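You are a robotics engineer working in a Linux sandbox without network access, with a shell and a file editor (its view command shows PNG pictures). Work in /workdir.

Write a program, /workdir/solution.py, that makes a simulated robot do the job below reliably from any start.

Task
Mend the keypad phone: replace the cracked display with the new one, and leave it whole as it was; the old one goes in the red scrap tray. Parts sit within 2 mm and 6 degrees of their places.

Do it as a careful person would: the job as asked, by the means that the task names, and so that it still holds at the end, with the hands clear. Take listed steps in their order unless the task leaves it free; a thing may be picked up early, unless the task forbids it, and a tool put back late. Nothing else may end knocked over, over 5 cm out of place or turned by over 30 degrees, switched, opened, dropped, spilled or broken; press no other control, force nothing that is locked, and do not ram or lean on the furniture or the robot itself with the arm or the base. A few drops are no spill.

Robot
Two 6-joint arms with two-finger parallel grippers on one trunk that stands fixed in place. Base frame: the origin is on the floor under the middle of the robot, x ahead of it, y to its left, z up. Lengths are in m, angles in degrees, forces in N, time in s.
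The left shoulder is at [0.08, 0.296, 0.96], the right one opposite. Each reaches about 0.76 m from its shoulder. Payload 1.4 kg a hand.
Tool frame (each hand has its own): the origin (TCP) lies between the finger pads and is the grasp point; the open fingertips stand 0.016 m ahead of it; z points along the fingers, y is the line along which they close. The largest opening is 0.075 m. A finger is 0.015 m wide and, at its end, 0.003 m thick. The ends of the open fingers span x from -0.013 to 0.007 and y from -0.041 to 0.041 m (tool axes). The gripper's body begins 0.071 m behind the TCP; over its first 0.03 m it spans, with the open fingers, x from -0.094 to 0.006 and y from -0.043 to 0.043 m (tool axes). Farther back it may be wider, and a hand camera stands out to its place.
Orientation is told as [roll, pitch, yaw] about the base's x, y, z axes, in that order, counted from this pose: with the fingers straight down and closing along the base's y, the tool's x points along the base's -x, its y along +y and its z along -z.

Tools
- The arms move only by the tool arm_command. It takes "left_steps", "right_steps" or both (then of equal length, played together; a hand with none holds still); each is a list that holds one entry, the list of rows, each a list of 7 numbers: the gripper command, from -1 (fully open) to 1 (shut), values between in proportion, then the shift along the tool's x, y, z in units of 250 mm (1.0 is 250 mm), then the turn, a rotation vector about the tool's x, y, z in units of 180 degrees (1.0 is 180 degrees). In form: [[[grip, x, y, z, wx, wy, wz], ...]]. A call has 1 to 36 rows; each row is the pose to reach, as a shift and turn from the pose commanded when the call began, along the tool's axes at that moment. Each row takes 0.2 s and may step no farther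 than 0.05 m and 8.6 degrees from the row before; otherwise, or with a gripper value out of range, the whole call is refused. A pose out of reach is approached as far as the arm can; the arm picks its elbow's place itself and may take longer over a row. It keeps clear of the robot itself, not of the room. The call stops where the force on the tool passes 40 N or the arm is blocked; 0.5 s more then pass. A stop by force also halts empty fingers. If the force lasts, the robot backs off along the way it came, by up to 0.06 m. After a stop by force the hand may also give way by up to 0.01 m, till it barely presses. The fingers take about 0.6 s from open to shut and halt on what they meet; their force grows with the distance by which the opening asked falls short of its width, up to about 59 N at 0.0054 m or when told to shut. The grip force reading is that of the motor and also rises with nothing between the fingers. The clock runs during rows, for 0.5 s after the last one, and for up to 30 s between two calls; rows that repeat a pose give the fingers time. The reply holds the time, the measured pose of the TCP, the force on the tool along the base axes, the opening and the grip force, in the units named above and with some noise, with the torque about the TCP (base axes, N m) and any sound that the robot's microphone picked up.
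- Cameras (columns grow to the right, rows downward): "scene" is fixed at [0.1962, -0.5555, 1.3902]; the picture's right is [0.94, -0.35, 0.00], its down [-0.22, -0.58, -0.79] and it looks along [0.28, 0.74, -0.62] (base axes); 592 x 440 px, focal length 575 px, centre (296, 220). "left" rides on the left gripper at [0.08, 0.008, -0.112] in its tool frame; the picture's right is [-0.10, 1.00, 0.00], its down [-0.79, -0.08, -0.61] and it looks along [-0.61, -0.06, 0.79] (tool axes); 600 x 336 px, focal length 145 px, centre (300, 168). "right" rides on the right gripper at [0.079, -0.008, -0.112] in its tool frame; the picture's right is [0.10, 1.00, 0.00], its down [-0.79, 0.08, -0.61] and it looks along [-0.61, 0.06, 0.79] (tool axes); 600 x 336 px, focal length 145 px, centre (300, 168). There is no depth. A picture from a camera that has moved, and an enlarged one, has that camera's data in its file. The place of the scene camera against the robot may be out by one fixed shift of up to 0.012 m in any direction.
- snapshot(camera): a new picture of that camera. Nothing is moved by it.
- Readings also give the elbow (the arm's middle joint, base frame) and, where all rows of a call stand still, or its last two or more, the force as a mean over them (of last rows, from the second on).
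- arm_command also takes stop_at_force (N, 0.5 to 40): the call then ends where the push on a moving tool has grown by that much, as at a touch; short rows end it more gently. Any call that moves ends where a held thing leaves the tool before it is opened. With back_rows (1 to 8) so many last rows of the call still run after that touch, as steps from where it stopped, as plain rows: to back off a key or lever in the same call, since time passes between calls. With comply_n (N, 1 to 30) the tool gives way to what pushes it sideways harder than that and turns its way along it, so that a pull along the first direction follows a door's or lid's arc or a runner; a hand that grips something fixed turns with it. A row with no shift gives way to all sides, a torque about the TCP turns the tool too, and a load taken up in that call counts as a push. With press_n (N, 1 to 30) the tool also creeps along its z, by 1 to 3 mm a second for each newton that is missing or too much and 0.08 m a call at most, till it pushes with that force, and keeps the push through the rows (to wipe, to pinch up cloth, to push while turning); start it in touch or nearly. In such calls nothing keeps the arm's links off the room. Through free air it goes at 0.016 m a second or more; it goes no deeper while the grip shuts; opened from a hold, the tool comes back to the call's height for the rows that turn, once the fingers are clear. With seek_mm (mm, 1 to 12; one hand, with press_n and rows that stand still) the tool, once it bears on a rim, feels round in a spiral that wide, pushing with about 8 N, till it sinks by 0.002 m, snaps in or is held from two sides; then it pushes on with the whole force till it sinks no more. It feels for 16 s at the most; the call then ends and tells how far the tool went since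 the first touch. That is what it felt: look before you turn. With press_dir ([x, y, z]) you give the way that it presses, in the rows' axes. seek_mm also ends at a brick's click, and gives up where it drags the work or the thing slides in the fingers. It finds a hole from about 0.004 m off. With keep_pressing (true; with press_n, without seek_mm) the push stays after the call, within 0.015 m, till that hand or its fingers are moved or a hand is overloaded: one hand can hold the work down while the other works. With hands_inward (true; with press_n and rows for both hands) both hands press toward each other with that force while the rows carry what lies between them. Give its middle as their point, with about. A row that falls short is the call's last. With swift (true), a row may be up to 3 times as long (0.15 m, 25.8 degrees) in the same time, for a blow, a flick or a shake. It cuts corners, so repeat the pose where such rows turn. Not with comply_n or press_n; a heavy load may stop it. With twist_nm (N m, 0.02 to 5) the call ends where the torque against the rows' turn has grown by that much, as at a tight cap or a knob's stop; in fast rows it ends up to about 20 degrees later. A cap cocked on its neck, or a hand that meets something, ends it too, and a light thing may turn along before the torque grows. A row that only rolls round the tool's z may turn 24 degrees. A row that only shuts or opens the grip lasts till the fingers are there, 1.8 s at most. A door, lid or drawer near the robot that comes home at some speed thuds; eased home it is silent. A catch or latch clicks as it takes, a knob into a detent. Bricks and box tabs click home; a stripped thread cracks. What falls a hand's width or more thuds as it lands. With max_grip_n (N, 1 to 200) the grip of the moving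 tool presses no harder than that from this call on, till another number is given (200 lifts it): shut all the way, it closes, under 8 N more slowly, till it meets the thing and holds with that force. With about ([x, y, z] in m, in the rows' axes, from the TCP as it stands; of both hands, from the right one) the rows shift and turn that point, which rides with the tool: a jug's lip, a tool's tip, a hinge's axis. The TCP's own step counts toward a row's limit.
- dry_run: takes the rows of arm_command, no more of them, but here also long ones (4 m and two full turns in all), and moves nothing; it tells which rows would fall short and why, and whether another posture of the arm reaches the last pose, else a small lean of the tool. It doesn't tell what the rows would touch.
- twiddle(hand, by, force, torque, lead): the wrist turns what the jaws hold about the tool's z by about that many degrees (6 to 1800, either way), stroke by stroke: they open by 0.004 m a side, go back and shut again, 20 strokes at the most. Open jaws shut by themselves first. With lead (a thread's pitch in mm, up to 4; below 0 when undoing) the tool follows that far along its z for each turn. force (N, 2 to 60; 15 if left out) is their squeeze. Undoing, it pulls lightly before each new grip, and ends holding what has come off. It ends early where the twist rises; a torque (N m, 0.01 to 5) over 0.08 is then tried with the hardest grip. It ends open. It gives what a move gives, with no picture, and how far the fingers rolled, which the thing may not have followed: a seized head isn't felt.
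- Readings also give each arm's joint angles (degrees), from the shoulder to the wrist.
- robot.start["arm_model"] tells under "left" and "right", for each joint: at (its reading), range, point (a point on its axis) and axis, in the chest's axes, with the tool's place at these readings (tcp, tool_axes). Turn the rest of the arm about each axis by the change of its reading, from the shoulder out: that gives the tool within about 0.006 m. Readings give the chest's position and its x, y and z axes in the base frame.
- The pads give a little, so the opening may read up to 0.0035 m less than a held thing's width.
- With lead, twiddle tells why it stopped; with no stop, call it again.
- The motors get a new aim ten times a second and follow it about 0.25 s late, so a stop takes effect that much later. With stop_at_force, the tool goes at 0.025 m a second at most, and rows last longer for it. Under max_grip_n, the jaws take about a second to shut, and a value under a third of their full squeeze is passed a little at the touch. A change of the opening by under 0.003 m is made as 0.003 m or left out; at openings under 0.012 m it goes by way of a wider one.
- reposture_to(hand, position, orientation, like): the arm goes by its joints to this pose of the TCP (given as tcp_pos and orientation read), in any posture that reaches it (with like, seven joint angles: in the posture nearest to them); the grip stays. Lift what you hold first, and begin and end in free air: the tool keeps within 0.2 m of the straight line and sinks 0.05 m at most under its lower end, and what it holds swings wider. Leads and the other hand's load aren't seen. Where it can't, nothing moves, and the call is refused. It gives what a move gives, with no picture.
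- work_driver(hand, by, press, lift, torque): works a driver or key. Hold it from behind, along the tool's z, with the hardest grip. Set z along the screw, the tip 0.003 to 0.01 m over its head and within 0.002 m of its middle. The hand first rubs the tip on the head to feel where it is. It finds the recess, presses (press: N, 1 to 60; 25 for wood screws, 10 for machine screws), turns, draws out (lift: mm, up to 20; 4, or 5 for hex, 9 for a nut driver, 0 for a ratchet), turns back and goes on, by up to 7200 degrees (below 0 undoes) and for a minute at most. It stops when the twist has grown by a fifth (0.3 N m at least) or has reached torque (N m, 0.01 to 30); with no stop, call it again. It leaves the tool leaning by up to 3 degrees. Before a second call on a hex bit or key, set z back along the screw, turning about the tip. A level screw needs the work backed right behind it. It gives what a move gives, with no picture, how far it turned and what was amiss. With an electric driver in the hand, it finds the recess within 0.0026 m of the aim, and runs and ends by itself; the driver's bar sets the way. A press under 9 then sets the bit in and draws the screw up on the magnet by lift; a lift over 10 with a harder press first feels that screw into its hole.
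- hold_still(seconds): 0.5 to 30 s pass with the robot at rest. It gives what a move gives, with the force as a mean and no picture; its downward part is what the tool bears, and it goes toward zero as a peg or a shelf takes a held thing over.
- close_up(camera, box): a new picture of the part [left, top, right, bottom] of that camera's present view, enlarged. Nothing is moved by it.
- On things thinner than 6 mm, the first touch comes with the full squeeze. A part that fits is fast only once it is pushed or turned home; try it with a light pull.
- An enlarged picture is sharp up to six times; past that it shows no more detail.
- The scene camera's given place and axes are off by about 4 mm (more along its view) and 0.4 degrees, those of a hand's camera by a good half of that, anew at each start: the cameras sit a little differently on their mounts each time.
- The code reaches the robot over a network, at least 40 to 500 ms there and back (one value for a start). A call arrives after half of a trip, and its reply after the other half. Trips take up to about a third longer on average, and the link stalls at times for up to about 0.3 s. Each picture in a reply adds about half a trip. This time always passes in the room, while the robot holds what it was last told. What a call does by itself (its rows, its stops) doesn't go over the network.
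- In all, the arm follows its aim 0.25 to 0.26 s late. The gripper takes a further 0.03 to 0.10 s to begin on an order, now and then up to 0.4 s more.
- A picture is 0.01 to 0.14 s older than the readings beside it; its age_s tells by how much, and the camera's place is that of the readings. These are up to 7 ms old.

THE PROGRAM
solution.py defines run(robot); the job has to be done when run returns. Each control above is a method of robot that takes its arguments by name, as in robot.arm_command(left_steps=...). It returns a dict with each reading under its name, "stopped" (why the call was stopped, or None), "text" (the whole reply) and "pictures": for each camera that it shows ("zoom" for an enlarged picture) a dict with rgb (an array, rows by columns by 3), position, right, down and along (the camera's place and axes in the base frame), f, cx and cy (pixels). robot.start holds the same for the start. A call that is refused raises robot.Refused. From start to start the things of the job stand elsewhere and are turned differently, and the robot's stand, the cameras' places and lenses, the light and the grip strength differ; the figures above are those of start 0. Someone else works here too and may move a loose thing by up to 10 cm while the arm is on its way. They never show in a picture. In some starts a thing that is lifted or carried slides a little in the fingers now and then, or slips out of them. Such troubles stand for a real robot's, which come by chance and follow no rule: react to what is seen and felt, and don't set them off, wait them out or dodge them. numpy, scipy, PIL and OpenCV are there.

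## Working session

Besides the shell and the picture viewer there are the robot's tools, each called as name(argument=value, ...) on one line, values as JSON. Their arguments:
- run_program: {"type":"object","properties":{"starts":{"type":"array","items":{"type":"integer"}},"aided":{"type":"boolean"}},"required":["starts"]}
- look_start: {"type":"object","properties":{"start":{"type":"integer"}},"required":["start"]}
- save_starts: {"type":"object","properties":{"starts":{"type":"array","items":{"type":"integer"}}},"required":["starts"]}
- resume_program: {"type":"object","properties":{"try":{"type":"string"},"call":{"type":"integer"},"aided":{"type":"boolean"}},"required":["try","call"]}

Start 0 reads:
clock: 0.0
left_tcp_pos: [0.3167, 0.2372, 1.0273]
left_orientation: [-0.2, -0.4, 0.0]
left_force: [-0.7, 0.4, -0.5]
left_moment: [0.04, 0.0, 0.0]
left_grip_width: 0.075
left_grip_force: 0.1
left_joint angles: [11.8, 8.1, 0.0, 85.0, 86.4, 89.9, 11.8]
left_elbow: [0.1158, 0.288, 1.2208]
right_tcp_pos: [0.2692, -0.0346, 0.9625]
right_orientation: [-1.4, 0.2, 0.4]
right_force: [-0.3, -0.8, 0.1]
right_moment: [0.02, 0.0, -0.01]
right_grip_width: 0.075
right_grip_force: 0.1
right_joint angles: [46.7, 22.2, 0.0, 82.1, 76.9, 90.8, 46.4]
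right_elbow: [0.142, -0.213, 1.2049]
chest position: [0.0001, -0.0002, 0.96]
chest axes: [[1.0, 0.0004, 0.0], [-0.0004, 1.0, 0.0], [0.0, 0.0, 1.0]]
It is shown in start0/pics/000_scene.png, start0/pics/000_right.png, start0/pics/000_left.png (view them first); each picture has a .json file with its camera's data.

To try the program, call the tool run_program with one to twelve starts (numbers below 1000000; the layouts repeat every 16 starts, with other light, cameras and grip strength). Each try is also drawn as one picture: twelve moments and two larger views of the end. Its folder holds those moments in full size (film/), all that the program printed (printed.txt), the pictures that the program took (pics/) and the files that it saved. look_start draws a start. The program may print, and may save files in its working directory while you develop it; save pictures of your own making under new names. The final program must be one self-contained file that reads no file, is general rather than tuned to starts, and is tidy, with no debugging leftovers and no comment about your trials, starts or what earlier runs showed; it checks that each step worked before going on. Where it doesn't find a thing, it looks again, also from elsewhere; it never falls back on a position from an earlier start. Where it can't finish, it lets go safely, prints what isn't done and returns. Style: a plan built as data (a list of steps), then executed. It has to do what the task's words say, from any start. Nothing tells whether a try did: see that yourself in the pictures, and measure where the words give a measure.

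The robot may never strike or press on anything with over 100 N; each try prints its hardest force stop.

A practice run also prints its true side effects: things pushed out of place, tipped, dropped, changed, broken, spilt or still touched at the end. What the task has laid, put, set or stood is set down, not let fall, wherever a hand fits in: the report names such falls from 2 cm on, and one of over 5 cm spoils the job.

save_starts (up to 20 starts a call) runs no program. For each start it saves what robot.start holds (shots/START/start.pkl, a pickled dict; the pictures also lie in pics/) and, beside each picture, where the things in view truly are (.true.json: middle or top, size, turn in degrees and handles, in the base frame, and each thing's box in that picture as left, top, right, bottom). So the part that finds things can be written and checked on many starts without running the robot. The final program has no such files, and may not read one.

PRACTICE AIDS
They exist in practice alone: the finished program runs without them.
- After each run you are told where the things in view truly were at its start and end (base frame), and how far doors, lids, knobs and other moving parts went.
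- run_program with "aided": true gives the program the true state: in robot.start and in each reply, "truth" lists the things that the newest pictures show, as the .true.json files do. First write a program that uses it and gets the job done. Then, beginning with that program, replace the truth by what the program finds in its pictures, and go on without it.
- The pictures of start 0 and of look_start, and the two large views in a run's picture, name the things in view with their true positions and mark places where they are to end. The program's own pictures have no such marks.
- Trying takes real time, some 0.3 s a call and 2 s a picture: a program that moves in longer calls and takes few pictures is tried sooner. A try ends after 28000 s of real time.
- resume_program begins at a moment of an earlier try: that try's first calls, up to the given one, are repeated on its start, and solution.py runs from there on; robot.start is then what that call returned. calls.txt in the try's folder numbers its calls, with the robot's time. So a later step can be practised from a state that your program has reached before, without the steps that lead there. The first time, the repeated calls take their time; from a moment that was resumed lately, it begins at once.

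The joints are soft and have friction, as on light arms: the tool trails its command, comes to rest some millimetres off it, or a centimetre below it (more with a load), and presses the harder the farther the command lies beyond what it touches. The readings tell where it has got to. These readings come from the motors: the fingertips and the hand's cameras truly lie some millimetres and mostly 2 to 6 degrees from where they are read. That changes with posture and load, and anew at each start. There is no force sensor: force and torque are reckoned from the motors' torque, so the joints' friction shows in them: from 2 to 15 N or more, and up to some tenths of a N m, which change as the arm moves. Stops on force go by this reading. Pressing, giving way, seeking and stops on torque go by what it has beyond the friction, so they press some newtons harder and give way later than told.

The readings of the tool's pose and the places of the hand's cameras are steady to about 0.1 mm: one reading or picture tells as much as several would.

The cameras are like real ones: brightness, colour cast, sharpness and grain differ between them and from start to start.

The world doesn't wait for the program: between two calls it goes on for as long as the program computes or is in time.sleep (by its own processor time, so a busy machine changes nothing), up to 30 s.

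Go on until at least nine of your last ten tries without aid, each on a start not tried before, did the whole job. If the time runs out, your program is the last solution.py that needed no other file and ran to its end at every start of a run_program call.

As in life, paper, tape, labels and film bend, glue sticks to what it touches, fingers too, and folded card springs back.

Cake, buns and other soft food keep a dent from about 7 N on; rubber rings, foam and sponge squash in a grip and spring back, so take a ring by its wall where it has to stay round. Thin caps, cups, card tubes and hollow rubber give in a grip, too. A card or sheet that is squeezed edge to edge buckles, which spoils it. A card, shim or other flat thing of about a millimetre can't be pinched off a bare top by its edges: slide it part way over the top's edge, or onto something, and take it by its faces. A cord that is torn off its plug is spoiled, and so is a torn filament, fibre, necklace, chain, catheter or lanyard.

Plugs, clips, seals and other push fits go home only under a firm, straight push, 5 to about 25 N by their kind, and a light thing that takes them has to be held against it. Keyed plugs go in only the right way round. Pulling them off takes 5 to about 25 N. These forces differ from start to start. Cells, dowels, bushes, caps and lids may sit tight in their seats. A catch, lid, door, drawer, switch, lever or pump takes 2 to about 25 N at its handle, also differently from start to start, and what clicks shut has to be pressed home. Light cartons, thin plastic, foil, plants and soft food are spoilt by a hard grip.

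```bash
cd /workdir; ls -laR . | head -50; cat start0/pics/*.json; nproc; free -g; python3 -V
```

```text
.:
total 16
drwxr-xr-x  4 agent agent 4096 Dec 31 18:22 .
drwxr-xr-x 22 root  root  4096 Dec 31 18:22 ..
drwxr-xr-x  2 agent agent 4096 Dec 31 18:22 pics
drwxr-xr-x  3 agent agent 4096 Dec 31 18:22 start0

./pics:
total 8
drwxr-xr-x 2 agent agent 4096 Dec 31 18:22 .
drwxr-xr-x 4 agent agent 4096 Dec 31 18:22 ..

./start0:
total 12
drwxr-xr-x 3 agent agent 4096 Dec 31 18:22 .
drwxr-xr-x 4 agent agent 4096 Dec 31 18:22 ..
drwxr-xr-x 2 agent agent 4096 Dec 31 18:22 pics

./start0/pics:
total 940
drwxr-xr-x 2 agent agent   4096 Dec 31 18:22 .
drwxr-xr-x 3 agent agent   4096 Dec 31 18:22 ..
-rw-r--r-- 1 agent agent    199 Jan  1  1970 000_left.json
-rw-r--r-- 1 agent agent 270961 Jan  1  1970 000_left.png
-rw-r--r-- 1 agent agent    195 Jan  1  1970 000_right.json
-rw-r--r-- 1 agent agent 280743 Jan  1  1970 000_right.png
-rw-r--r-- 1 agent agent    198 Jan  1  1970 000_scene.json
-rw-r--r-- 1 agent agent 383301 Jan  1  1970 000_scene.png
{"position": [0.2369, 0.2459, 1.1379], "right": [0.0972, 0.9952, -0.0023], "down": [0.7818, -0.0749, 0.6191], "along": [0.616, -0.0621, -0.7854], "f": 144.7, "cx": 300.0, "cy": 168.0, "age_s": 0.044}{"position": [0.19, -0.0407, 1.0746], "right": [-0.1034, 0.9943, -0.0244], "down": [0.788, 0.097, 0.6079], "along": [0.6069, 0.0437, -0.7936], "f": 144.7, "cx": 300.0, "cy": 168.0, "age_s": 0.04}{"position": [0.1962, -0.5555, 1.3902], "right": [0.9364, -0.3509, 0.0], "down": [-0.2172, -0.5796, -0.7854], "along": [0.2756, 0.7355, -0.619], "f": 575.0, "cx": 296.0, "cy": 220.0, "age_s": 0.081}2
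               total        used        free      shared  buff/cache   available
Mem:               3           0           3           0           0           3
Swap:              0           0           0
Python 3.13.15
```

View /workdir/start0/pics/000_scene.png

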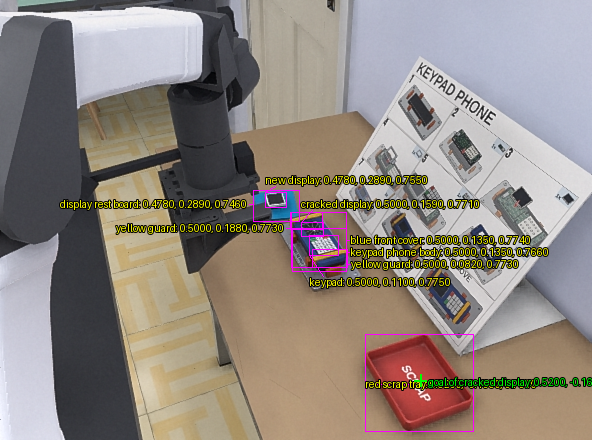

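View /workdir/start0/pics/000_right.png

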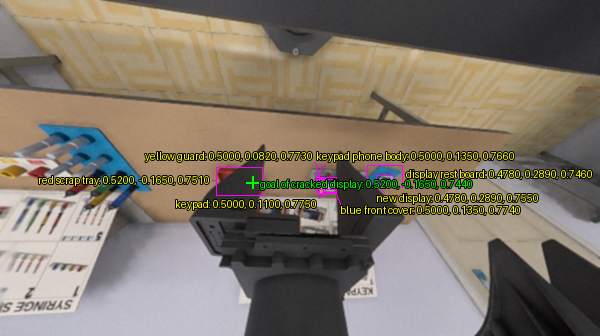

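View /workdir/start0/pics/000_left.png

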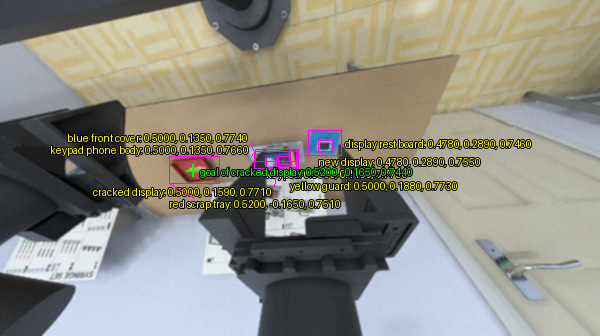

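save_starts(starts=[0,1,2,3,4,5,6,7,8,9,10,11,12,13,14,15])

```text
shots/0: start.pkl, pics/000_scene.true.json, pics/000_right.true.json, pics/000_left.true.json
shots/1: start.pkl, pics/000_scene.true.json, pics/000_right.true.json, pics/000_left.true.json
shots/2: start.pkl, pics/000_scene.true.json, pics/000_right.true.json, pics/000_left.true.json
shots/3: start.pkl, pics/000_scene.true.json, pics/000_right.true.json, pics/000_left.true.json
shots/4: start.pkl, pics/000_scene.true.json, pics/000_right.true.json, pics/000_left.true.json
shots/5: start.pkl, pics/000_scene.true.json, pics/000_right.true.json, pics/000_left.true.json
shots/6: start.pkl, pics/000_scene.true.json, pics/000_right.true.json, pics/000_left.true.json
shots/7: start.pkl, pics/000_scene.true.json, pics/000_right.true.json, pics/000_left.true.json
shots/8: start.pkl, pics/000_scene.true.json, pics/000_right.true.json, pics/000_left.true.json
shots/9: start.pkl, pics/000_scene.true.json, pics/000_right.true.json, pics/000_left.true.json
shots/10: start.pkl, pics/000_scene.true.json, pics/000_right.true.json, pics/000_left.true.json
shots/11: start.pkl, pics/000_scene.true.json, pics/000_right.true.json, pics/000_left.true.json
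shots/12: start.pkl, pics/000_scene.true.json, pics/000_right.true.json, pics/000_left.true.json
shots/13: start.pkl, pics/000_scene.true.json, pics/000_right.true.json, pics/000_left.true.json
shots/14: start.pkl, pics/000_scene.true.json, pics/000_right.true.json, pics/000_left.true.json
shots/15: start.pkl, pics/000_scene.true.json, pics/000_right.true.json, pics/000_left.true.json
```

```bash
cd /workdir; ls shots/0 shots/0/pics; cat shots/0/pics/000_scene.true.json; python3 -c "
import pickle
d=pickle.load(open('shots/0/start.pkl','rb'))
for k,v in d.items():
    if k=='pictures':
        for c,p in v.items(): print(c,{a:(b if a!='rgb' else b.shape) for a,b in p.items()})
    else: print(k,':',v)
"
```

```text
shots/0:
pics
start.pkl

shots/0/pics:
000_left.json
000_left.png
000_left.true.json
000_right.json
000_right.png
000_right.true.json
000_scene.json
000_scene.png
000_scene.true.json
{"time_s": 0.0, "things": [{"name": "new display", "centre": [0.478, 0.289, 0.755], "size": [0.038, 0.033, 0.005], "yaw": -99.0, "tilt": 0, "foot_top_z": [0.753, 0.758], "box": [265, 192, 286, 207]}, {"name": "keypad", "centre": [0.5, 0.11, 0.775], "size": [0.046, 0.038, 0.009], "yaw": -90.0, "tilt": 0, "foot_top_z": [0.77, 0.78], "box": [309, 235, 338, 255]}, {"name": "keypad phone body", "centre": [0.5, 0.135, 0.766], "size": [0.13, 0.052, 0.012], "yaw": -90.0, "tilt": 0, "foot_top_z": [0.76, 0.773], "box": [292, 228, 346, 271]}, {"name": "blue front cover", "centre": [0.5, 0.135, 0.774], "size": [0.13, 0.052, 0.009], "yaw": -90.0, "tilt": 0, "foot_top_z": [0.769, 0.778], "box": [291, 212, 346, 267]}, {"name": "yellow guard", "centre": [0.5, 0.188, 0.773], "size": [0.009, 0.058, 0.014], "yaw": -90.0, "tilt": 0, "foot_top_z": [0.766, 0.78], "box": [290, 212, 322, 229]}, {"name":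 "yellow guard", "centre": [0.5, 0.082, 0.773], "size": [0.009, 0.058, 0.014], "yaw": -90.0, "tilt": 0, "foot_top_z": [0.766, 0.78], "box": [312, 249, 347, 267]}, {"name": "cracked display", "centre": [0.5, 0.159, 0.771], "size": [0.038, 0.033, 0.005], "yaw": -90.0, "tilt": 0, "foot_top_z": [0.769, 0.774], "box": [301, 222, 323, 236]}, {"name": "red scrap tray inside", "top": [0.52, -0.165, 0.744], "size": [0.11, 0.09], "yaw": -90.0}, {"name": "display rest board", "centre": [0.478, 0.289, 0.746], "size": [0.09, 0.08, 0.013], "yaw": -103.0, "tilt": 0, "foot_top_z": [0.74, 0.753], "box": [253, 190, 299, 221]}, {"name": "red scrap tray", "centre": [0.52, -0.165, 0.751], "size": [0.12, 0.1, 0.022], "yaw": -90.0, "tilt": 0, "foot_top_z": [0.74, 0.762], "box": [365, 334, 473, 431]}]}stopped : None
text : clock: 0.0
left_tcp_pos: [0.3167, 0.2372, 1.0273]
left_orientation: [-0.2, -0.4, 0.0]
left_force: [-0.7, 0.4, -0.5]
left_moment: [0.04, 0.0, 0.0]
left_grip_width: 0.075
left_grip_force: 0.1
left_joint angles: [11.8, 8.1, 0.0, 85.0, 86.4, 89.9, 11.8]
left_elbow: [0.1158, 0.288, 1.2208]
right_tcp_pos: [0.2692, -0.0346, 0.9625]
right_orientation: [-1.4, 0.2, 0.4]
right_force: [-0.3, -0.8, 0.1]
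right_moment: [0.02, 0.0, -0.01]
right_grip_width: 0.075
right_grip_force: 0.1
right_joint angles: [46.7, 22.2, 0.0, 82.1, 76.9, 90.8, 46.4]
right_elbow: [0.142, -0.213, 1.2049]
chest position: [0.0001, -0.0002, 0.96]
chest axes: [[1.0, 0.0004, 0.0], [-0.0004, 1.0, 0.0], [0.0, 0.0, 1.0]]
clock : 0.0
left_tcp_pos : [0.3167, 0.2372, 1.0273]
left_orientation : [-0.2, -0.4, 0.0]
left_force : [-0.7, 0.4, -0.5]
left_moment : [0.04, 0.0, 0.0]
left_grip_width : 0.075
left_grip_force : 0.1
left_joint angles : [11.8, 8.1, 0.0, 85.0, 86.4, 89.9, 11.8]
left_elbow : [0.1158, 0.288, 1.2208]
right_tcp_pos : [0.2692, -0.0346, 0.9625]
right_orientation : [-1.4, 0.2, 0.4]
right_force : [-0.3, -0.8, 0.1]
right_moment : [0.02, 0.0, -0.01]
right_grip_width : 0.075
right_grip_force : 0.1
right_joint angles : [46.7, 22.2, 0.0, 82.1, 76.9, 90.8, 46.4]
right_elbow : [0.142, -0.213, 1.2049]
chest position : [0.0001, -0.0002, 0.96]
chest axes : [[1.0, 0.0004, 0.0], [-0.0004, 1.0, 0.0], [0.0, 0.0, 1.0]]
scene {'position': array([ 0.1962, -0.5555,  1.3902]), 'right': array([ 0.9364, -0.3509,  0.    ]), 'down': array([-0.2172, -0.5796, -0.7854]), 'along': array([ 0.2756,  0.7355, -0.619 ]), 'f': 575.0, 'cx': 296.0, 'cy': 220.0, 'age_s': 0.081, 'rgb': (440, 592, 3)}
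right {'position': array([ 0.19  , -0.0407,  1.0746]), 'right': array([-0.1034,  0.9943, -0.0244]), 'down': array([0.788 , 0.097 , 0.6079]), 'along': array([ 0.6069,  0.0437, -0.7936]), 'f': 144.7, 'cx': 300.0, 'cy': 168.0, 'age_s': 0.04, 'rgb': (336, 600, 3)}
left {'position': array([0.2369, 0.2459, 1.1379]), 'right': array([ 0.0972,  0.9952, -0.0023]), 'down': array([ 0.7818, -0.0749,  0.6191]), 'along': array([ 0.616 , -0.0621, -0.7854]), 'f': 144.7, 'cx': 300.0, 'cy': 168.0, 'age_s': 0.044, 'rgb': (336, 600, 3)}
arm_model : {'left': {'at': [11.78, 8.15, 0.0, 85.0, 86.4, 89.93, 11.76], 'range': [[-148.0, 173.0], [-88.0, 118.0], [0.0, 0.0], [2.0, 175.0], [-88.0, 88.0], [2.0, 178.0], [-118.0, 118.0]], 'point': [[0.06, 0.3, -0.0409], [0.0796, 0.2959, 0.0], [0.0796, 0.2959, 0.0], [0.1162, 0.2883, 0.2613], [0.3589, 0.2377, 0.3078], [0.3981, 0.2295, 0.2341], [0.3597, 0.2375, 0.1985]], 'axis': [[0.0, 0.0, -1.0], [0.2041, 0.9789, 0.0], [0.0, 0.0, 0.0], [0.2041, 0.9789, 0.0], [0.2041, 0.9789, 0.0], [0.9789, -0.2041, 0.008], [-0.0076, 0.0028, 1.0]], 'slides': [False, False, False, False, False, False, False], 'tcp': [0.3167, 0.2371, 0.0672], 'tool_axes': [[-1.0, 0.0002, -0.0076], [0.0003, 1.0, -0.0028], [0.0076, -0.0028, -1.0]]}, 'right': {'at': [46.7, 22.16, 0.0, 82.11, 76.91, 90.8, 46.36], 'range': [[-148.0, 173.0], [-88.0, 118.0], [0.0, 0.0], [2.0, 175.0], [-88.0, 88.0], [2.0, 178.0], [-118.0, 118.0]], 'point': [[0.06, -0.3, -0.0409], [0.0737, -0.2854, 0.0], [0.0737, -0.2854, 0.0], [0.142, -0.213, 0.2445], [0.315, -0.0294, 0.2423], [0.341, -0.0018, 0.1675], [0.3138, -0.0314, 0.133]], 'axis': [[0.0, 0.0, 1.0], [-0.7278, 0.6858, 0.0], [0.0, 0.0, 0.0], [-0.7278, 0.6858, 0.0], [-0.7278, 0.6858, 0.0], [-0.6856, -0.7276, 0.0205], [-0.004, -0.0245, -0.9997]], 'slides': [False, False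, False, False, False, False, False], 'tcp': [0.2693, -0.0348, 0.0022], 'tool_axes': [[-1.0, -0.006, 0.0041], [-0.0061, 0.9997, -0.0245], [-0.004, -0.0245, -0.9997]]}}
```

```bash
cd /workdir; python3 -c "
import json,pickle
for s in range(16):
    d=json.load(open(f'shots/{s}/pics/000_scene.true.json'))
    st=pickle.load(open(f'shots/{s}/start.pkl','rb'))
    print(s, st['left_tcp_pos'], st['right_tcp_pos'], st['chest position'], st['pictures']['scene']['position'], st['pictures']['scene']['f'], st['pictures']['left']['f'])
    for t in d['things']:
        if t['name'] in ('new display','keypad phone body','red scrap tray','display rest board','cracked display'):
            print('    ',t['name'],t.get('centre'),t['size'],t['yaw'])
    print('    ',sorted(t['name'] for t in d['things']))
"
python3 -c "
from PIL import Image
W=Image.new('RGB',(592*4,440*4))
for s in range(16):
    W.paste(Image.open(f'/workdir/shots/{s}/pics/000_scene.png'),(592*(s%4),440*(s//4)))
W.save('/workdir/all_scene.png')
"
```

```text
0 [0.3167, 0.2372, 1.0273] [0.2692, -0.0346, 0.9625] [0.0001, -0.0002, 0.96] [ 0.1962 -0.5555  1.3902] 575.0 144.7
     new display [0.478, 0.289, 0.755] [0.038, 0.033, 0.005] -99.0
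     keypad phone body [0.5, 0.135, 0.766] [0.13, 0.052, 0.012] -90.0
     cracked display [0.5, 0.159, 0.771] [0.038, 0.033, 0.005] -90.0
     display rest board [0.478, 0.289, 0.746] [0.09, 0.08, 0.013] -103.0
     red scrap tray [0.52, -0.165, 0.751] [0.12, 0.1, 0.022] -90.0
     ['blue front cover', 'cracked display', 'display rest board', 'keypad', 'keypad phone body', 'new display', 'red scrap tray', 'red scrap tray inside', 'yellow guard', 'yellow guard']
1 [0.3324, 0.2144, 0.9852] [0.2671, -0.055, 0.963] [-0.0, 0.0001, 0.96] [-0.0328  0.9269  1.5186] 604.4 144.7
     new display [0.291, 0.145, 0.755] [0.038, 0.033, 0.005] -80.0
     keypad phone body [0.4, 0.085, 0.766] [0.13, 0.052, 0.012] -90.0
     cracked display [0.4, 0.109, 0.771] [0.038, 0.033, 0.005] -90.0
     display rest board [0.291, 0.145, 0.746] [0.09, 0.08, 0.013] -84.0
     red scrap tray [0.42, -0.215, 0.751] [0.12, 0.1, 0.022] -90.0
     ['blue front cover', 'cracked display', 'display rest board', 'keypad', 'keypad phone body', 'new display', 'phone repair leaflet', 'red scrap tray', 'red scrap tray inside', 'yellow guard', 'yellow guard']
2 [0.3614, 0.2499, 0.9623] [0.3231, -0.0925, 0.963] [-0.0, 0.0001, 0.9599] [0.0273 0.1897 1.6799] 532.7 144.7
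     new display [0.278, 0.222, 0.755] [0.038, 0.033, 0.005] -68.0
     keypad phone body [0.4, 0.085, 0.766] [0.13, 0.052, 0.012] -90.0
     cracked display [0.4, 0.109, 0.771] [0.038, 0.033, 0.005] -90.0
     display rest board [0.278, 0.222, 0.746] [0.09, 0.08, 0.013] -72.0
     red scrap tray [0.42, -0.215, 0.751] [0.12, 0.1, 0.022] -90.0
     ['blue front cover', 'cracked display', 'display rest board', 'keypad', 'keypad phone body', 'new display', 'phone repair leaflet', 'red scrap tray', 'red scrap tray inside', 'yellow guard', 'yellow guard']
3 [0.3527, 0.1755, 0.9626] [0.3052, -0.1342, 0.9623] [-0.0001, -0.0001, 0.9598] [0.0563 0.618  1.4243] 604.4 144.7
     new display [0.274, 0.233, 0.755] [0.038, 0.033, 0.005] -69.0
     keypad phone body [0.4, 0.035, 0.766] [0.13, 0.052, 0.012] -90.0
     cracked display [0.4, 0.059, 0.771] [0.038, 0.033, 0.005] -90.0
     display rest board [0.274, 0.233, 0.746] [0.09, 0.08, 0.013] -73.0
     red scrap tray [0.42, -0.265, 0.751] [0.12, 0.1, 0.022] -90.0
     ['blue front cover', 'cracked display', 'display rest board', 'keypad', 'keypad phone body', 'new display', 'phone repair leaflet', 'red scrap tray', 'red scrap tray inside', 'steel retainer', 'yellow guard', 'yellow guard']
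4 [0.3136, 0.111, 0.9626] [0.3197, -0.0949, 0.963] [-0.0002, 0.0, 0.96] [-0.4925  1.3737  2.0934] 604.4 144.7
     new display [0.509, 0.215, 0.755] [0.038, 0.033, 0.005] -119.0
     keypad phone body [0.5, 0.035, 0.766] [0.13, 0.052, 0.012] -90.0
     cracked display [0.5, 0.059, 0.771] [0.038, 0.033, 0.005] -90.0
     display rest board [0.509, 0.215, 0.746] [0.09, 0.08, 0.013] -123.0
     red scrap tray [0.52, -0.265, 0.751] [0.12, 0.1, 0.022] -90.0
     ['blue front cover', 'cracked display', 'display rest board', 'keypad', 'keypad phone body', 'new display', 'phone repair leaflet', 'red scrap tray', 'red scrap tray inside', 'yellow guard', 'yellow guard']
5 [0.256, 0.0953, 1.017] [0.3128, -0.1219, 0.9627] [-0.0, 0.0001, 0.96] [-0.0519  0.7205  1.7193] 604.4 144.7
     new display [0.388, 0.214, 0.755] [0.038, 0.033, 0.005] -91.0
     keypad phone body [0.45, -0.015, 0.766] [0.13, 0.052, 0.012] -90.0
     cracked display [0.45, 0.009, 0.771] [0.038, 0.033, 0.005] -90.0
     red scrap tray [0.47, -0.315, 0.751] [0.12, 0.1, 0.022] -90.0
     display rest board [0.388, 0.214, 0.746] [0.09, 0.08, 0.013] -95.0
     ['blue front cover', 'cracked display', 'display rest board', 'keypad', 'keypad phone body', 'new display', 'phone repair leaflet', 'red scrap tray', 'red scrap tray inside', 'yellow guard', 'yellow guard']
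6 [0.2834, 0.1771, 1.0198] [0.2709, -0.0264, 0.9631] [-0.0, 0.0, 0.9601] [0.0984 0.5994 1.4423] 604.4 144.7
     new display [0.402, 0.251, 0.755] [0.038, 0.033, 0.005] -102.0
     keypad phone body [0.5, 0.135, 0.766] [0.13, 0.052, 0.012] -90.0
     cracked display [0.5, 0.159, 0.771] [0.038, 0.033, 0.005] -90.0
     display rest board [0.402, 0.251, 0.746] [0.09, 0.08, 0.013] -106.0
     red scrap tray [0.52, -0.165, 0.751] [0.12, 0.1, 0.022] -90.0
     ['blue front cover', 'cracked display', 'display rest board', 'keypad', 'keypad phone body', 'new display', 'phone repair leaflet', 'red scrap tray', 'red scrap tray inside', 'steel retainer', 'yellow guard', 'yellow guard']
7 [0.3001, 0.1457, 0.9621] [0.256, -0.0914, 1.0188] [-0.0, -0.0, 0.96] [ 0.0782 -0.6873  1.3374] 604.4 144.7
     new display [0.394, 0.247, 0.755] [0.038, 0.033, 0.005] -89.0
     keypad phone body [0.4, 0.035, 0.766] [0.13, 0.052, 0.012] -90.0
     cracked display [0.4, 0.059, 0.771] [0.038, 0.033, 0.005] -90.0
     display rest board [0.394, 0.247, 0.746] [0.09, 0.08, 0.013] -93.0
     red scrap tray [0.42, -0.265, 0.751] [0.12, 0.1, 0.022] -90.0
     ['blue front cover', 'cracked display', 'display rest board', 'keypad', 'keypad phone body', 'new display', 'phone repair leaflet', 'red scrap tray', 'red scrap tray inside', 'yellow guard', 'yellow guard']
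8 [0.3546, 0.1786, 0.9625] [0.3168, -0.1114, 0.9622] [-0.0, -0.0003, 0.96] [-0.2673  0.9053  1.3719] 604.4 144.7
     new display [0.344, 0.187, 0.755] [0.038, 0.033, 0.005] -70.0
     keypad phone body [0.45, 0.085, 0.766] [0.13, 0.052, 0.012] -90.0
     cracked display [0.45, 0.109, 0.771] [0.038, 0.033, 0.005] -90.0
     display rest board [0.344, 0.187, 0.746] [0.09, 0.08, 0.013] -74.0
     red scrap tray [0.47, -0.215, 0.751] [0.12, 0.1, 0.022] -90.0
     ['blue front cover', 'cracked display', 'display rest board', 'keypad', 'keypad phone body', 'new display', 'phone repair leaflet', 'red scrap tray', 'red scrap tray inside', 'yellow guard', 'yellow guard']
9 [0.3043, 0.1362, 0.9626] [0.2545, -0.0969, 1.0101] [0.0, 0.0001, 0.96] [-0.0413 -0.7116  1.1881] 604.4 144.7
     new display [0.38, 0.249, 0.755] [0.038, 0.033, 0.005] -54.0
     keypad phone body [0.4, 0.035, 0.766] [0.13, 0.052, 0.012] -90.0
     cracked display [0.4, 0.059, 0.771] [0.038, 0.033, 0.005] -90.0
     display rest board [0.38, 0.249, 0.746] [0.09, 0.08, 0.013] -58.0
     red scrap tray [0.42, -0.265, 0.751] [0.12, 0.1, 0.022] -90.0
     ['blue front cover', 'cracked display', 'display rest board', 'keypad', 'keypad phone body', 'new display', 'phone repair leaflet', 'red scrap tray', 'red scrap tray inside', 'yellow guard', 'yellow guard']
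10 [0.3329, 0.2717, 0.9913] [0.2667, -0.0645, 1.0106] [-0.0001, 0.0001, 0.9601] [-0.038  -0.8377  1.5816] 604.4 144.7
     new display [0.388, 0.253, 0.755] [0.038, 0.033, 0.005] -95.0
     keypad phone body [0.5, 0.135, 0.766] [0.13, 0.052, 0.012] -90.0
     cracked display [0.5, 0.159, 0.771] [0.038, 0.033, 0.005] -90.0
     display rest board [0.388, 0.253, 0.746] [0.09, 0.08, 0.013] -99.0
     red scrap tray [0.52, -0.165, 0.751] [0.12, 0.1, 0.022] -90.0
     ['blue front cover', 'cracked display', 'display rest board', 'keypad', 'keypad phone body', 'new display', 'phone repair leaflet', 'red scrap tray', 'red scrap tray inside', 'yellow guard', 'yellow guard']
11 [0.3031, 0.1416, 1.016] [0.3153, -0.1278, 0.9667] [0.0002, 0.0, 0.96] [0.0821 0.6153 1.3362] 604.4 144.7
     new display [0.344, 0.187, 0.755] [0.038, 0.033, 0.005] -89.0
     keypad phone body [0.45, 0.035, 0.766] [0.13, 0.052, 0.012] -90.0
     cracked display [0.45, 0.059, 0.771] [0.038, 0.033, 0.005] -90.0
     display rest board [0.344, 0.187, 0.746] [0.09, 0.08, 0.013] -93.0
     red scrap tray [0.47, -0.265, 0.751] [0.12, 0.1, 0.022] -90.0
     ['blue front cover', 'cracked display', 'display rest board', 'keypad', 'keypad phone body', 'new display', 'phone repair leaflet', 'red scrap tray', 'red scrap tray inside', 'steel retainer', 'yellow guard', 'yellow guard']
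12 [0.2781, 0.1837, 1.0089] [0.2691, -0.0584, 0.9619] [-0.0, 0.0001, 0.9599] [0.0714 0.8215 1.761 ] 604.4 144.7
     new display [0.538, 0.374, 0.755] [0.038, 0.033, 0.005] -86.0
     keypad phone body [0.55, 0.135, 0.766] [0.13, 0.052, 0.012] -90.0
     cracked display [0.55, 0.159, 0.771] [0.038, 0.033, 0.005] -90.0
     red scrap tray [0.57, -0.165, 0.751] [0.12, 0.1, 0.022] -90.0
     display rest board [0.538, 0.374, 0.746] [0.09, 0.08, 0.013] -90.0
     ['blue front cover', 'cracked display', 'display rest board', 'keypad', 'keypad phone body', 'new display', 'red scrap tray', 'red scrap tray inside', 'yellow guard', 'yellow guard']
13 [0.2724, 0.047, 0.9626] [0.3169, -0.2355, 0.962] [0.0, -0.0001, 0.9599] [-0.3888  1.4719  1.9703] 604.4 144.7
     new display [0.406, 0.118, 0.755] [0.038, 0.033, 0.005] -91.0
     keypad phone body [0.45, -0.065, 0.766] [0.13, 0.052, 0.012] -90.0
     cracked display [0.45, -0.041, 0.771] [0.038, 0.033, 0.005] -90.0
     display rest board [0.406, 0.118, 0.746] [0.09, 0.08, 0.013] -95.0
     red scrap tray [0.47, -0.365, 0.751] [0.12, 0.1, 0.022] -90.0
     ['blue front cover', 'cracked display', 'display rest board', 'keypad', 'keypad phone body', 'new display', 'phone repair leaflet', 'red scrap tray', 'red scrap tray inside', 'yellow guard', 'yellow guard']
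14 [0.3434, 0.1955, 0.9625] [0.3173, -0.1011, 0.9625] [-0.0002, 0.0, 0.96] [-0.1452  0.1058  2.0004] 604.4 144.7
     new display [0.308, 0.246, 0.755] [0.038, 0.033, 0.005] -105.0
     keypad phone body [0.4, 0.085, 0.766] [0.13, 0.052, 0.012] -90.0
     cracked display [0.4, 0.109, 0.771] [0.038, 0.033, 0.005] -90.0
     display rest board [0.308, 0.246, 0.746] [0.09, 0.08, 0.013] -109.0
     red scrap tray [0.42, -0.215, 0.751] [0.12, 0.1, 0.022] -90.0
     ['blue front cover', 'cracked display', 'display rest board', 'keypad', 'keypad phone body', 'new display', 'phone repair leaflet', 'red scrap tray', 'red scrap tray inside', 'yellow guard', 'yellow guard']
15 [0.2545, 0.0973, 1.0206] [0.331, -0.2153, 0.9863] [0.0001, 0.0001, 0.96] [0.1273 0.5089 1.3815] 604.4 144.7
     new display [0.344, 0.105, 0.755] [0.038, 0.033, 0.005] -117.0
     keypad phone body [0.45, -0.015, 0.766] [0.13, 0.052, 0.012] -90.0
     cracked display [0.45, 0.009, 0.771] [0.038, 0.033, 0.005] -90.0
     display rest board [0.344, 0.105, 0.746] [0.09, 0.08, 0.013] -121.0
     red scrap tray [0.47, -0.315, 0.751] [0.12, 0.1, 0.022] -90.0
     ['blue front cover', 'cracked display', 'display rest board', 'keypad', 'keypad phone body', 'new display', 'phone repair leaflet', 'red scrap tray', 'red scrap tray inside', 'steel retainer', 'yellow guard', 'yellow guard']
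```

View /workdir/all_scene.png

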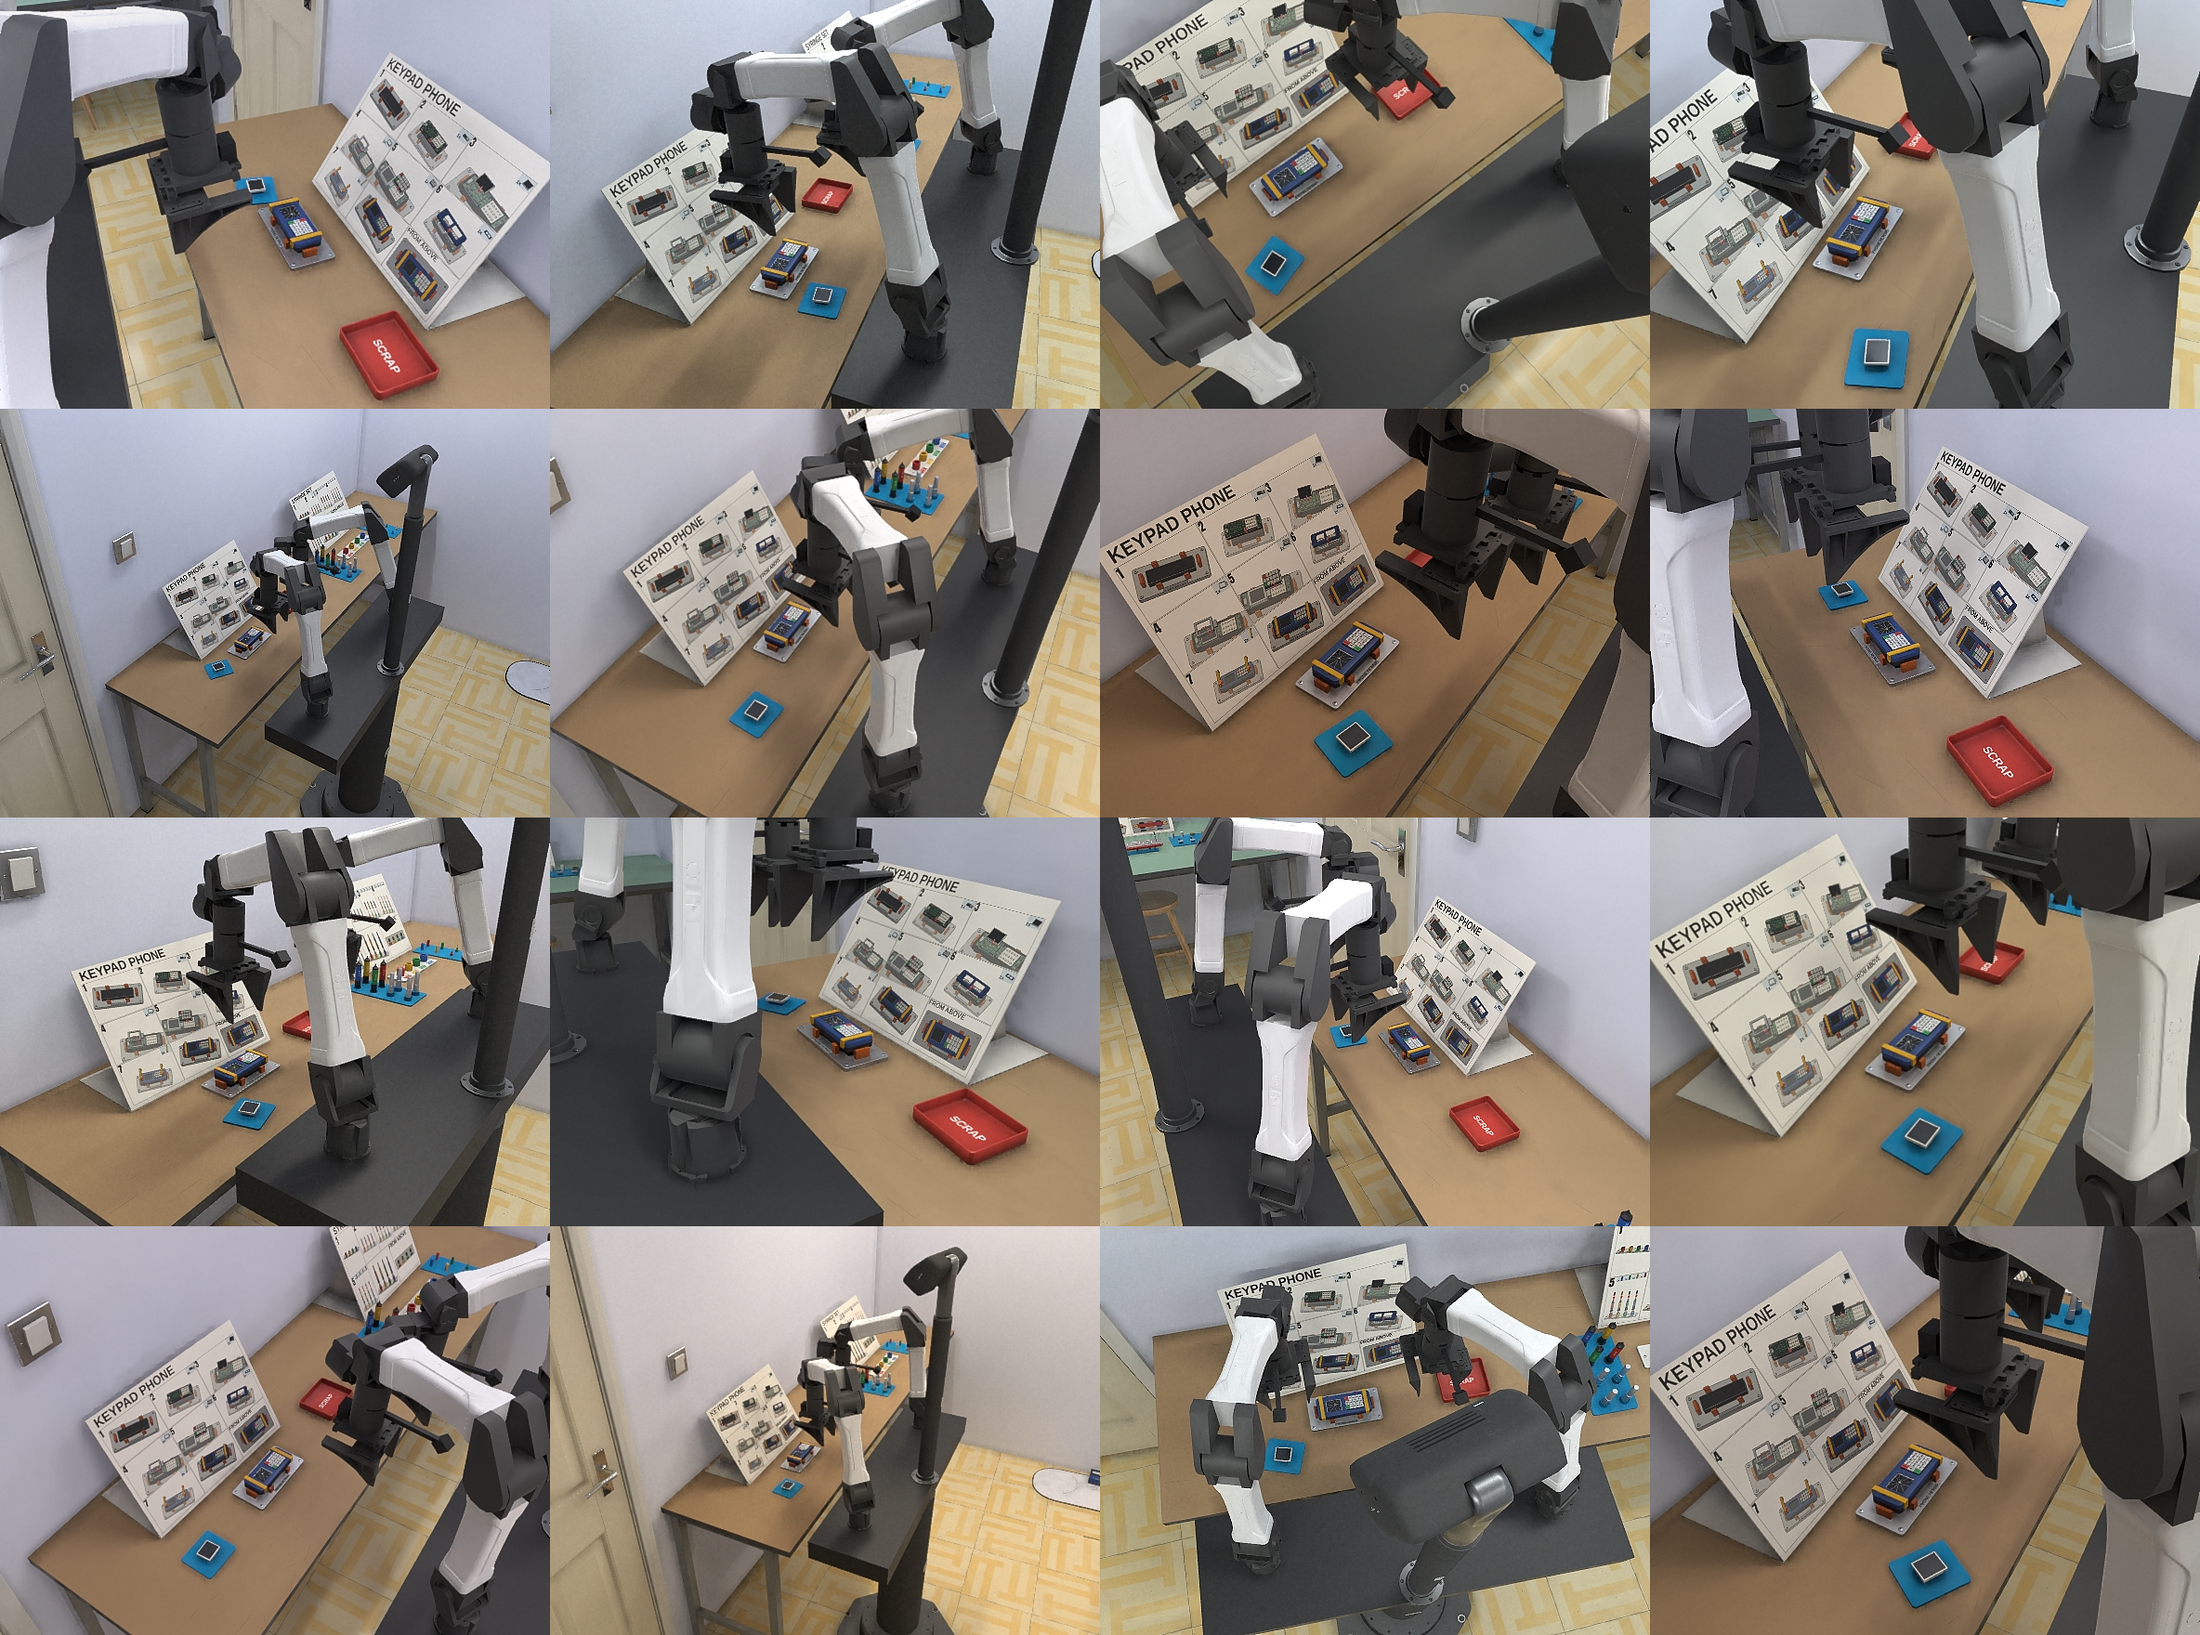

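```bash
cd /workdir; cat shots/6/pics/000_scene.true.json; echo; cat > solution.py <<'EOF'
import numpy as np
from PIL import Image
def run(robot):
    boxes={'s1':[0,130,130,230],'s2':[110,90,210,170],'s3':[190,40,290,140],'s4':[30,195,130,275],'s5':[110,145,210,225],'s6':[190,110,290,190],'s7':[60,245,160,325],'s8':[130,190,230,270],'s9':[200,145,300,225],'ph':[205,215,325,335],'nd':[225,315,325,405]}
    for k,b in boxes.items():
        r=robot.close_up(camera='scene',box=b)
        p=r['pictures']['zoom']
        print(k,p['rgb'].shape,p['f'],p['cx'],p['cy'],r.get('clock'), list(r.keys()))
        Image.fromarray(p['rgb']).save(f'z_{k}.png')
EOF
```

```text
{"time_s": 0.0, "things": [{"name": "new display", "centre": [0.402, 0.251, 0.755], "size": [0.038, 0.033, 0.005], "yaw": -102.0, "tilt": 0, "foot_top_z": [0.753, 0.758], "box": [254, 337, 291, 370]}, {"name": "keypad", "centre": [0.5, 0.11, 0.775], "size": [0.046, 0.038, 0.009], "yaw": -90.0, "tilt": 0, "foot_top_z": [0.77, 0.78], "box": [260, 237, 295, 263]}, {"name": "keypad phone body", "centre": [0.5, 0.135, 0.766], "size": [0.13, 0.052, 0.012], "yaw": -90.0, "tilt": 0, "foot_top_z": [0.76, 0.773], "box": [228, 252, 302, 301]}, {"name": "steel retainer", "centre": [0.5, 0.155, 0.772], "size": [0.053, 0.039, 0.006], "yaw": -90.0, "tilt": 0, "foot_top_z": [0.769, 0.775], "box": [243, 259, 272, 272]}, {"name": "blue front cover", "centre": [0.5, 0.135, 0.774], "size": [0.13, 0.052, 0.009], "yaw": -90.0, "tilt": 0, "foot_top_z": [0.769, 0.778], "box": [228, 229, 305, 297]}, {"name": "yellow guard", "centre": [0.5, 0.188, 0.773], "size": [0.009, 0.058, 0.014], "yaw": -90.0, "tilt": 0, "foot_top_z": [0.766, 0.78], "box": [228, 270, 263, 297]}, {"name": "yellow guard", "centre": [0.5, 0.082, 0.773], "size": [0.009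, 0.058, 0.014], "yaw": -90.0, "tilt": 0, "foot_top_z": [0.766, 0.78], "box": [272, 229, 306, 253]}, {"name": "cracked display", "centre": [0.5, 0.159, 0.771], "size": [0.038, 0.033, 0.005], "yaw": -90.0, "tilt": 0, "foot_top_z": [0.769, 0.774], "box": [243, 260, 272, 281]}, {"name": "red scrap tray inside", "top": [0.52, -0.165, 0.744], "size": [0.11, 0.09], "yaw": -90.0}, {"name": "display rest board", "centre": [0.402, 0.251, 0.746], "size": [0.09, 0.08, 0.013], "yaw": -106.0, "tilt": 0, "foot_top_z": [0.74, 0.753], "box": [230, 324, 316, 397]}, {"name": "red scrap tray", "centre": [0.52, -0.165, 0.751], "size": [0.12, 0.1, 0.022], "yaw": -90.0, "tilt": 0, "foot_top_z": [0.74, 0.762], "box": [327, 151, 358, 171]}, {"name": "phone repair leaflet", "centre": [0.671, 0.146, 0.873], "size": [0.42, 0.193, 0.265], "yaw": -92.0, "tilt": 0, "foot_top_z": [0.74, 1.005], "box": [0, 27, 306, 348]}]}
```

run_program(starts=[6], aided=true)

```text
start 6: the program ran to its end; ended at 2 s after 11 calls; force stops 0; side effects: none; picture: runs/002_start6/film.png
truly, at the start (base frame, m): new display middle [0.402, 0.251, 0.755], turned -102.0 degrees; keypad middle [0.5, 0.11, 0.775], turned -90.0 degrees; keypad phone body middle [0.5, 0.135, 0.766], turned -90.0 degrees; steel retainer middle [0.5, 0.155, 0.772], turned -90.0 degrees; blue front cover middle [0.5, 0.135, 0.774], turned -90.0 degrees; yellow guard middle [0.5, 0.188, 0.773], turned -90.0 degrees; yellow guard middle [0.5, 0.082, 0.773], turned -90.0 degrees; cracked display middle [0.5, 0.159, 0.771], turned -90.0 degrees; red scrap tray inside top [0.52, -0.165, 0.744], turned -90.0 degrees; display rest board middle [0.402, 0.251, 0.746], turned -106.0 degrees; red scrap tray middle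 [0.52, -0.165, 0.751], turned -90.0 degrees; phone repair leaflet middle [0.671, 0.146, 0.873], turned -92.0 degrees
truly, at the end (base frame, m): new display middle [0.402, 0.251, 0.755], turned -102.0 degrees; keypad middle [0.5, 0.11, 0.775], turned -90.0 degrees; keypad phone body middle [0.5, 0.135, 0.766], turned -90.0 degrees; steel retainer middle [0.5, 0.155, 0.772], turned -90.0 degrees; blue front cover middle [0.5, 0.135, 0.774], turned -90.0 degrees; yellow guard middle [0.5, 0.188, 0.773], turned -90.0 degrees; yellow guard middle [0.5, 0.082, 0.773], turned -90.0 degrees; cracked display middle [0.5, 0.159, 0.771], turned -90.0 degrees; red scrap tray inside top [0.52, -0.165, 0.744], turned -90.0 degrees; display rest board middle [0.402, 0.251, 0.746], turned -106.0 degrees; red scrap tray middle [0.52, -0.165, 0.751], turned -90.0 degrees; phone repair leaflet middle [0.671, 0.146, 0.873], turned -92.0 degrees
s1 (440, 592, 3) 2659.6 1302.4 396.0 None ['stopped', 'text', '4.40 times; it has an f, cx and cy of its own', 'truth', 'pictures']
s2 (440, 592, 3) 3324.4 1044.0 715.0 None ['stopped', 'text', '5.50 times; it has an f, cx and cy of its own', 'truth', 'pictures']
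s3 (440, 592, 3) 2659.6 542.4 792.0 None ['stopped', 'text', '4.40 times; it has an f, cx and cy of its own', 'truth', 'pictures']
s4 (440, 592, 3) 3324.4 1484.0 137.5 None ['stopped', 'text', '5.50 times; it has an f, cx and cy of its own', 'truth', 'pictures']
s5 (440, 592, 3) 3324.4 1044.0 412.5 None ['stopped', 'text', '5.50 times; it has an f, cx and cy of its own', 'truth', 'pictures']
s6 (440, 592, 3) 3324.4 604.0 605.0 None ['stopped', 'text', '5.50 times; it has an f, cx and cy of its own', 'truth', 'pictures']
s7 (440, 592, 3) 3324.4 1319.0 -137.5 None ['stopped', 'text', '5.50 times; it has an f, cx and cy of its own', 'truth', 'pictures']
s8 (440, 592, 3) 3324.4 934.0 165.0 None ['stopped', 'text', '5.50 times; it has an f, cx and cy of its own', 'truth', 'pictures']
s9 (440, 592, 3) 3324.4 549.0 412.5 None ['stopped', 'text', '5.50 times; it has an f, cx and cy of its own', 'truth', 'pictures']
ph (440, 592, 3) 2216.3 409.7 18.3 None ['stopped', 'text', '3.67 times; it has an f, cx and cy of its own', 'truth', 'pictures']
nd (440, 592, 3) 2955.1 398.7 -464.4 None ['stopped', 'text', '4.89 times; it has an f, cx and cy of its own', 'truth', 'pictures']
```

```bash
cd /workdir; ls runs/002_start6 runs/002_start6/*; cat > mont.py <<'EOF'
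import sys
from PIL import Image
def mont(files,out,cols=3,scale=1.0):
    ims=[Image.open(f).convert('RGB') for f in files]
    w=max(i.width for i in ims);h=max(i.height for i in ims)
    w=int(w*scale);h=int(h*scale)
    rows=(len(ims)+cols-1)//cols
    W=Image.new('RGB',(w*cols,h*rows))
    for k,i in enumerate(ims):
        W.paste(i.resize((int(i.width*scale),int(i.height*scale)),Image.LANCZOS),(w*(k%cols),h*(k//cols)))
    W.save(out)
if __name__=='__main__':
    mont(sys.argv[4:],sys.argv[1],int(sys.argv[2]),float(sys.argv[3]))
EOF
python3 mont.py m.png 3 1 runs/002_start6/z_s?.png; python3 mont.py m2.png 2 1.5 runs/002_start6/z_ph.png runs/002_start6/z_nd.png
```

```text
runs/002_start6/calls.txt
runs/002_start6/film.png
runs/002_start6/printed.txt
runs/002_start6/solution.py
runs/002_start6/z_nd.png
runs/002_start6/z_ph.png
runs/002_start6/z_s1.png
runs/002_start6/z_s2.png
runs/002_start6/z_s3.png
runs/002_start6/z_s4.png
runs/002_start6/z_s5.png
runs/002_start6/z_s6.png
runs/002_start6/z_s7.png
runs/002_start6/z_s8.png
runs/002_start6/z_s9.png

runs/002_start6:
calls.txt
film
film.png
pics
printed.txt
solution.py
z_nd.png
z_ph.png
z_s1.png
z_s2.png
z_s3.png
z_s4.png
z_s5.png
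z_s6.png
z_s7.png
z_s8.png
z_s9.png

runs/002_start6/film:
00_0s.png
01_0s.png
02_0s.png
03_0s.png
04_0s.png
05_0s.png
06_2s.png
07_2s.png
08_2s.png
09_2s.png
10_2s.png
11_2s.png

runs/002_start6/pics:
000_left.json
000_left.png
000_right.json
000_right.png
000_scene.json
000_scene.png
001_zoom.json
001_zoom.png
002_zoom.json
002_zoom.png
003_zoom.json
003_zoom.png
004_zoom.json
004_zoom.png
005_zoom.json
005_zoom.png
006_zoom.json
006_zoom.png
007_zoom.json
007_zoom.png
008_zoom.json
008_zoom.png
009_zoom.json
009_zoom.png
010_zoom.json
010_zoom.png
011_zoom.json
011_zoom.png
```

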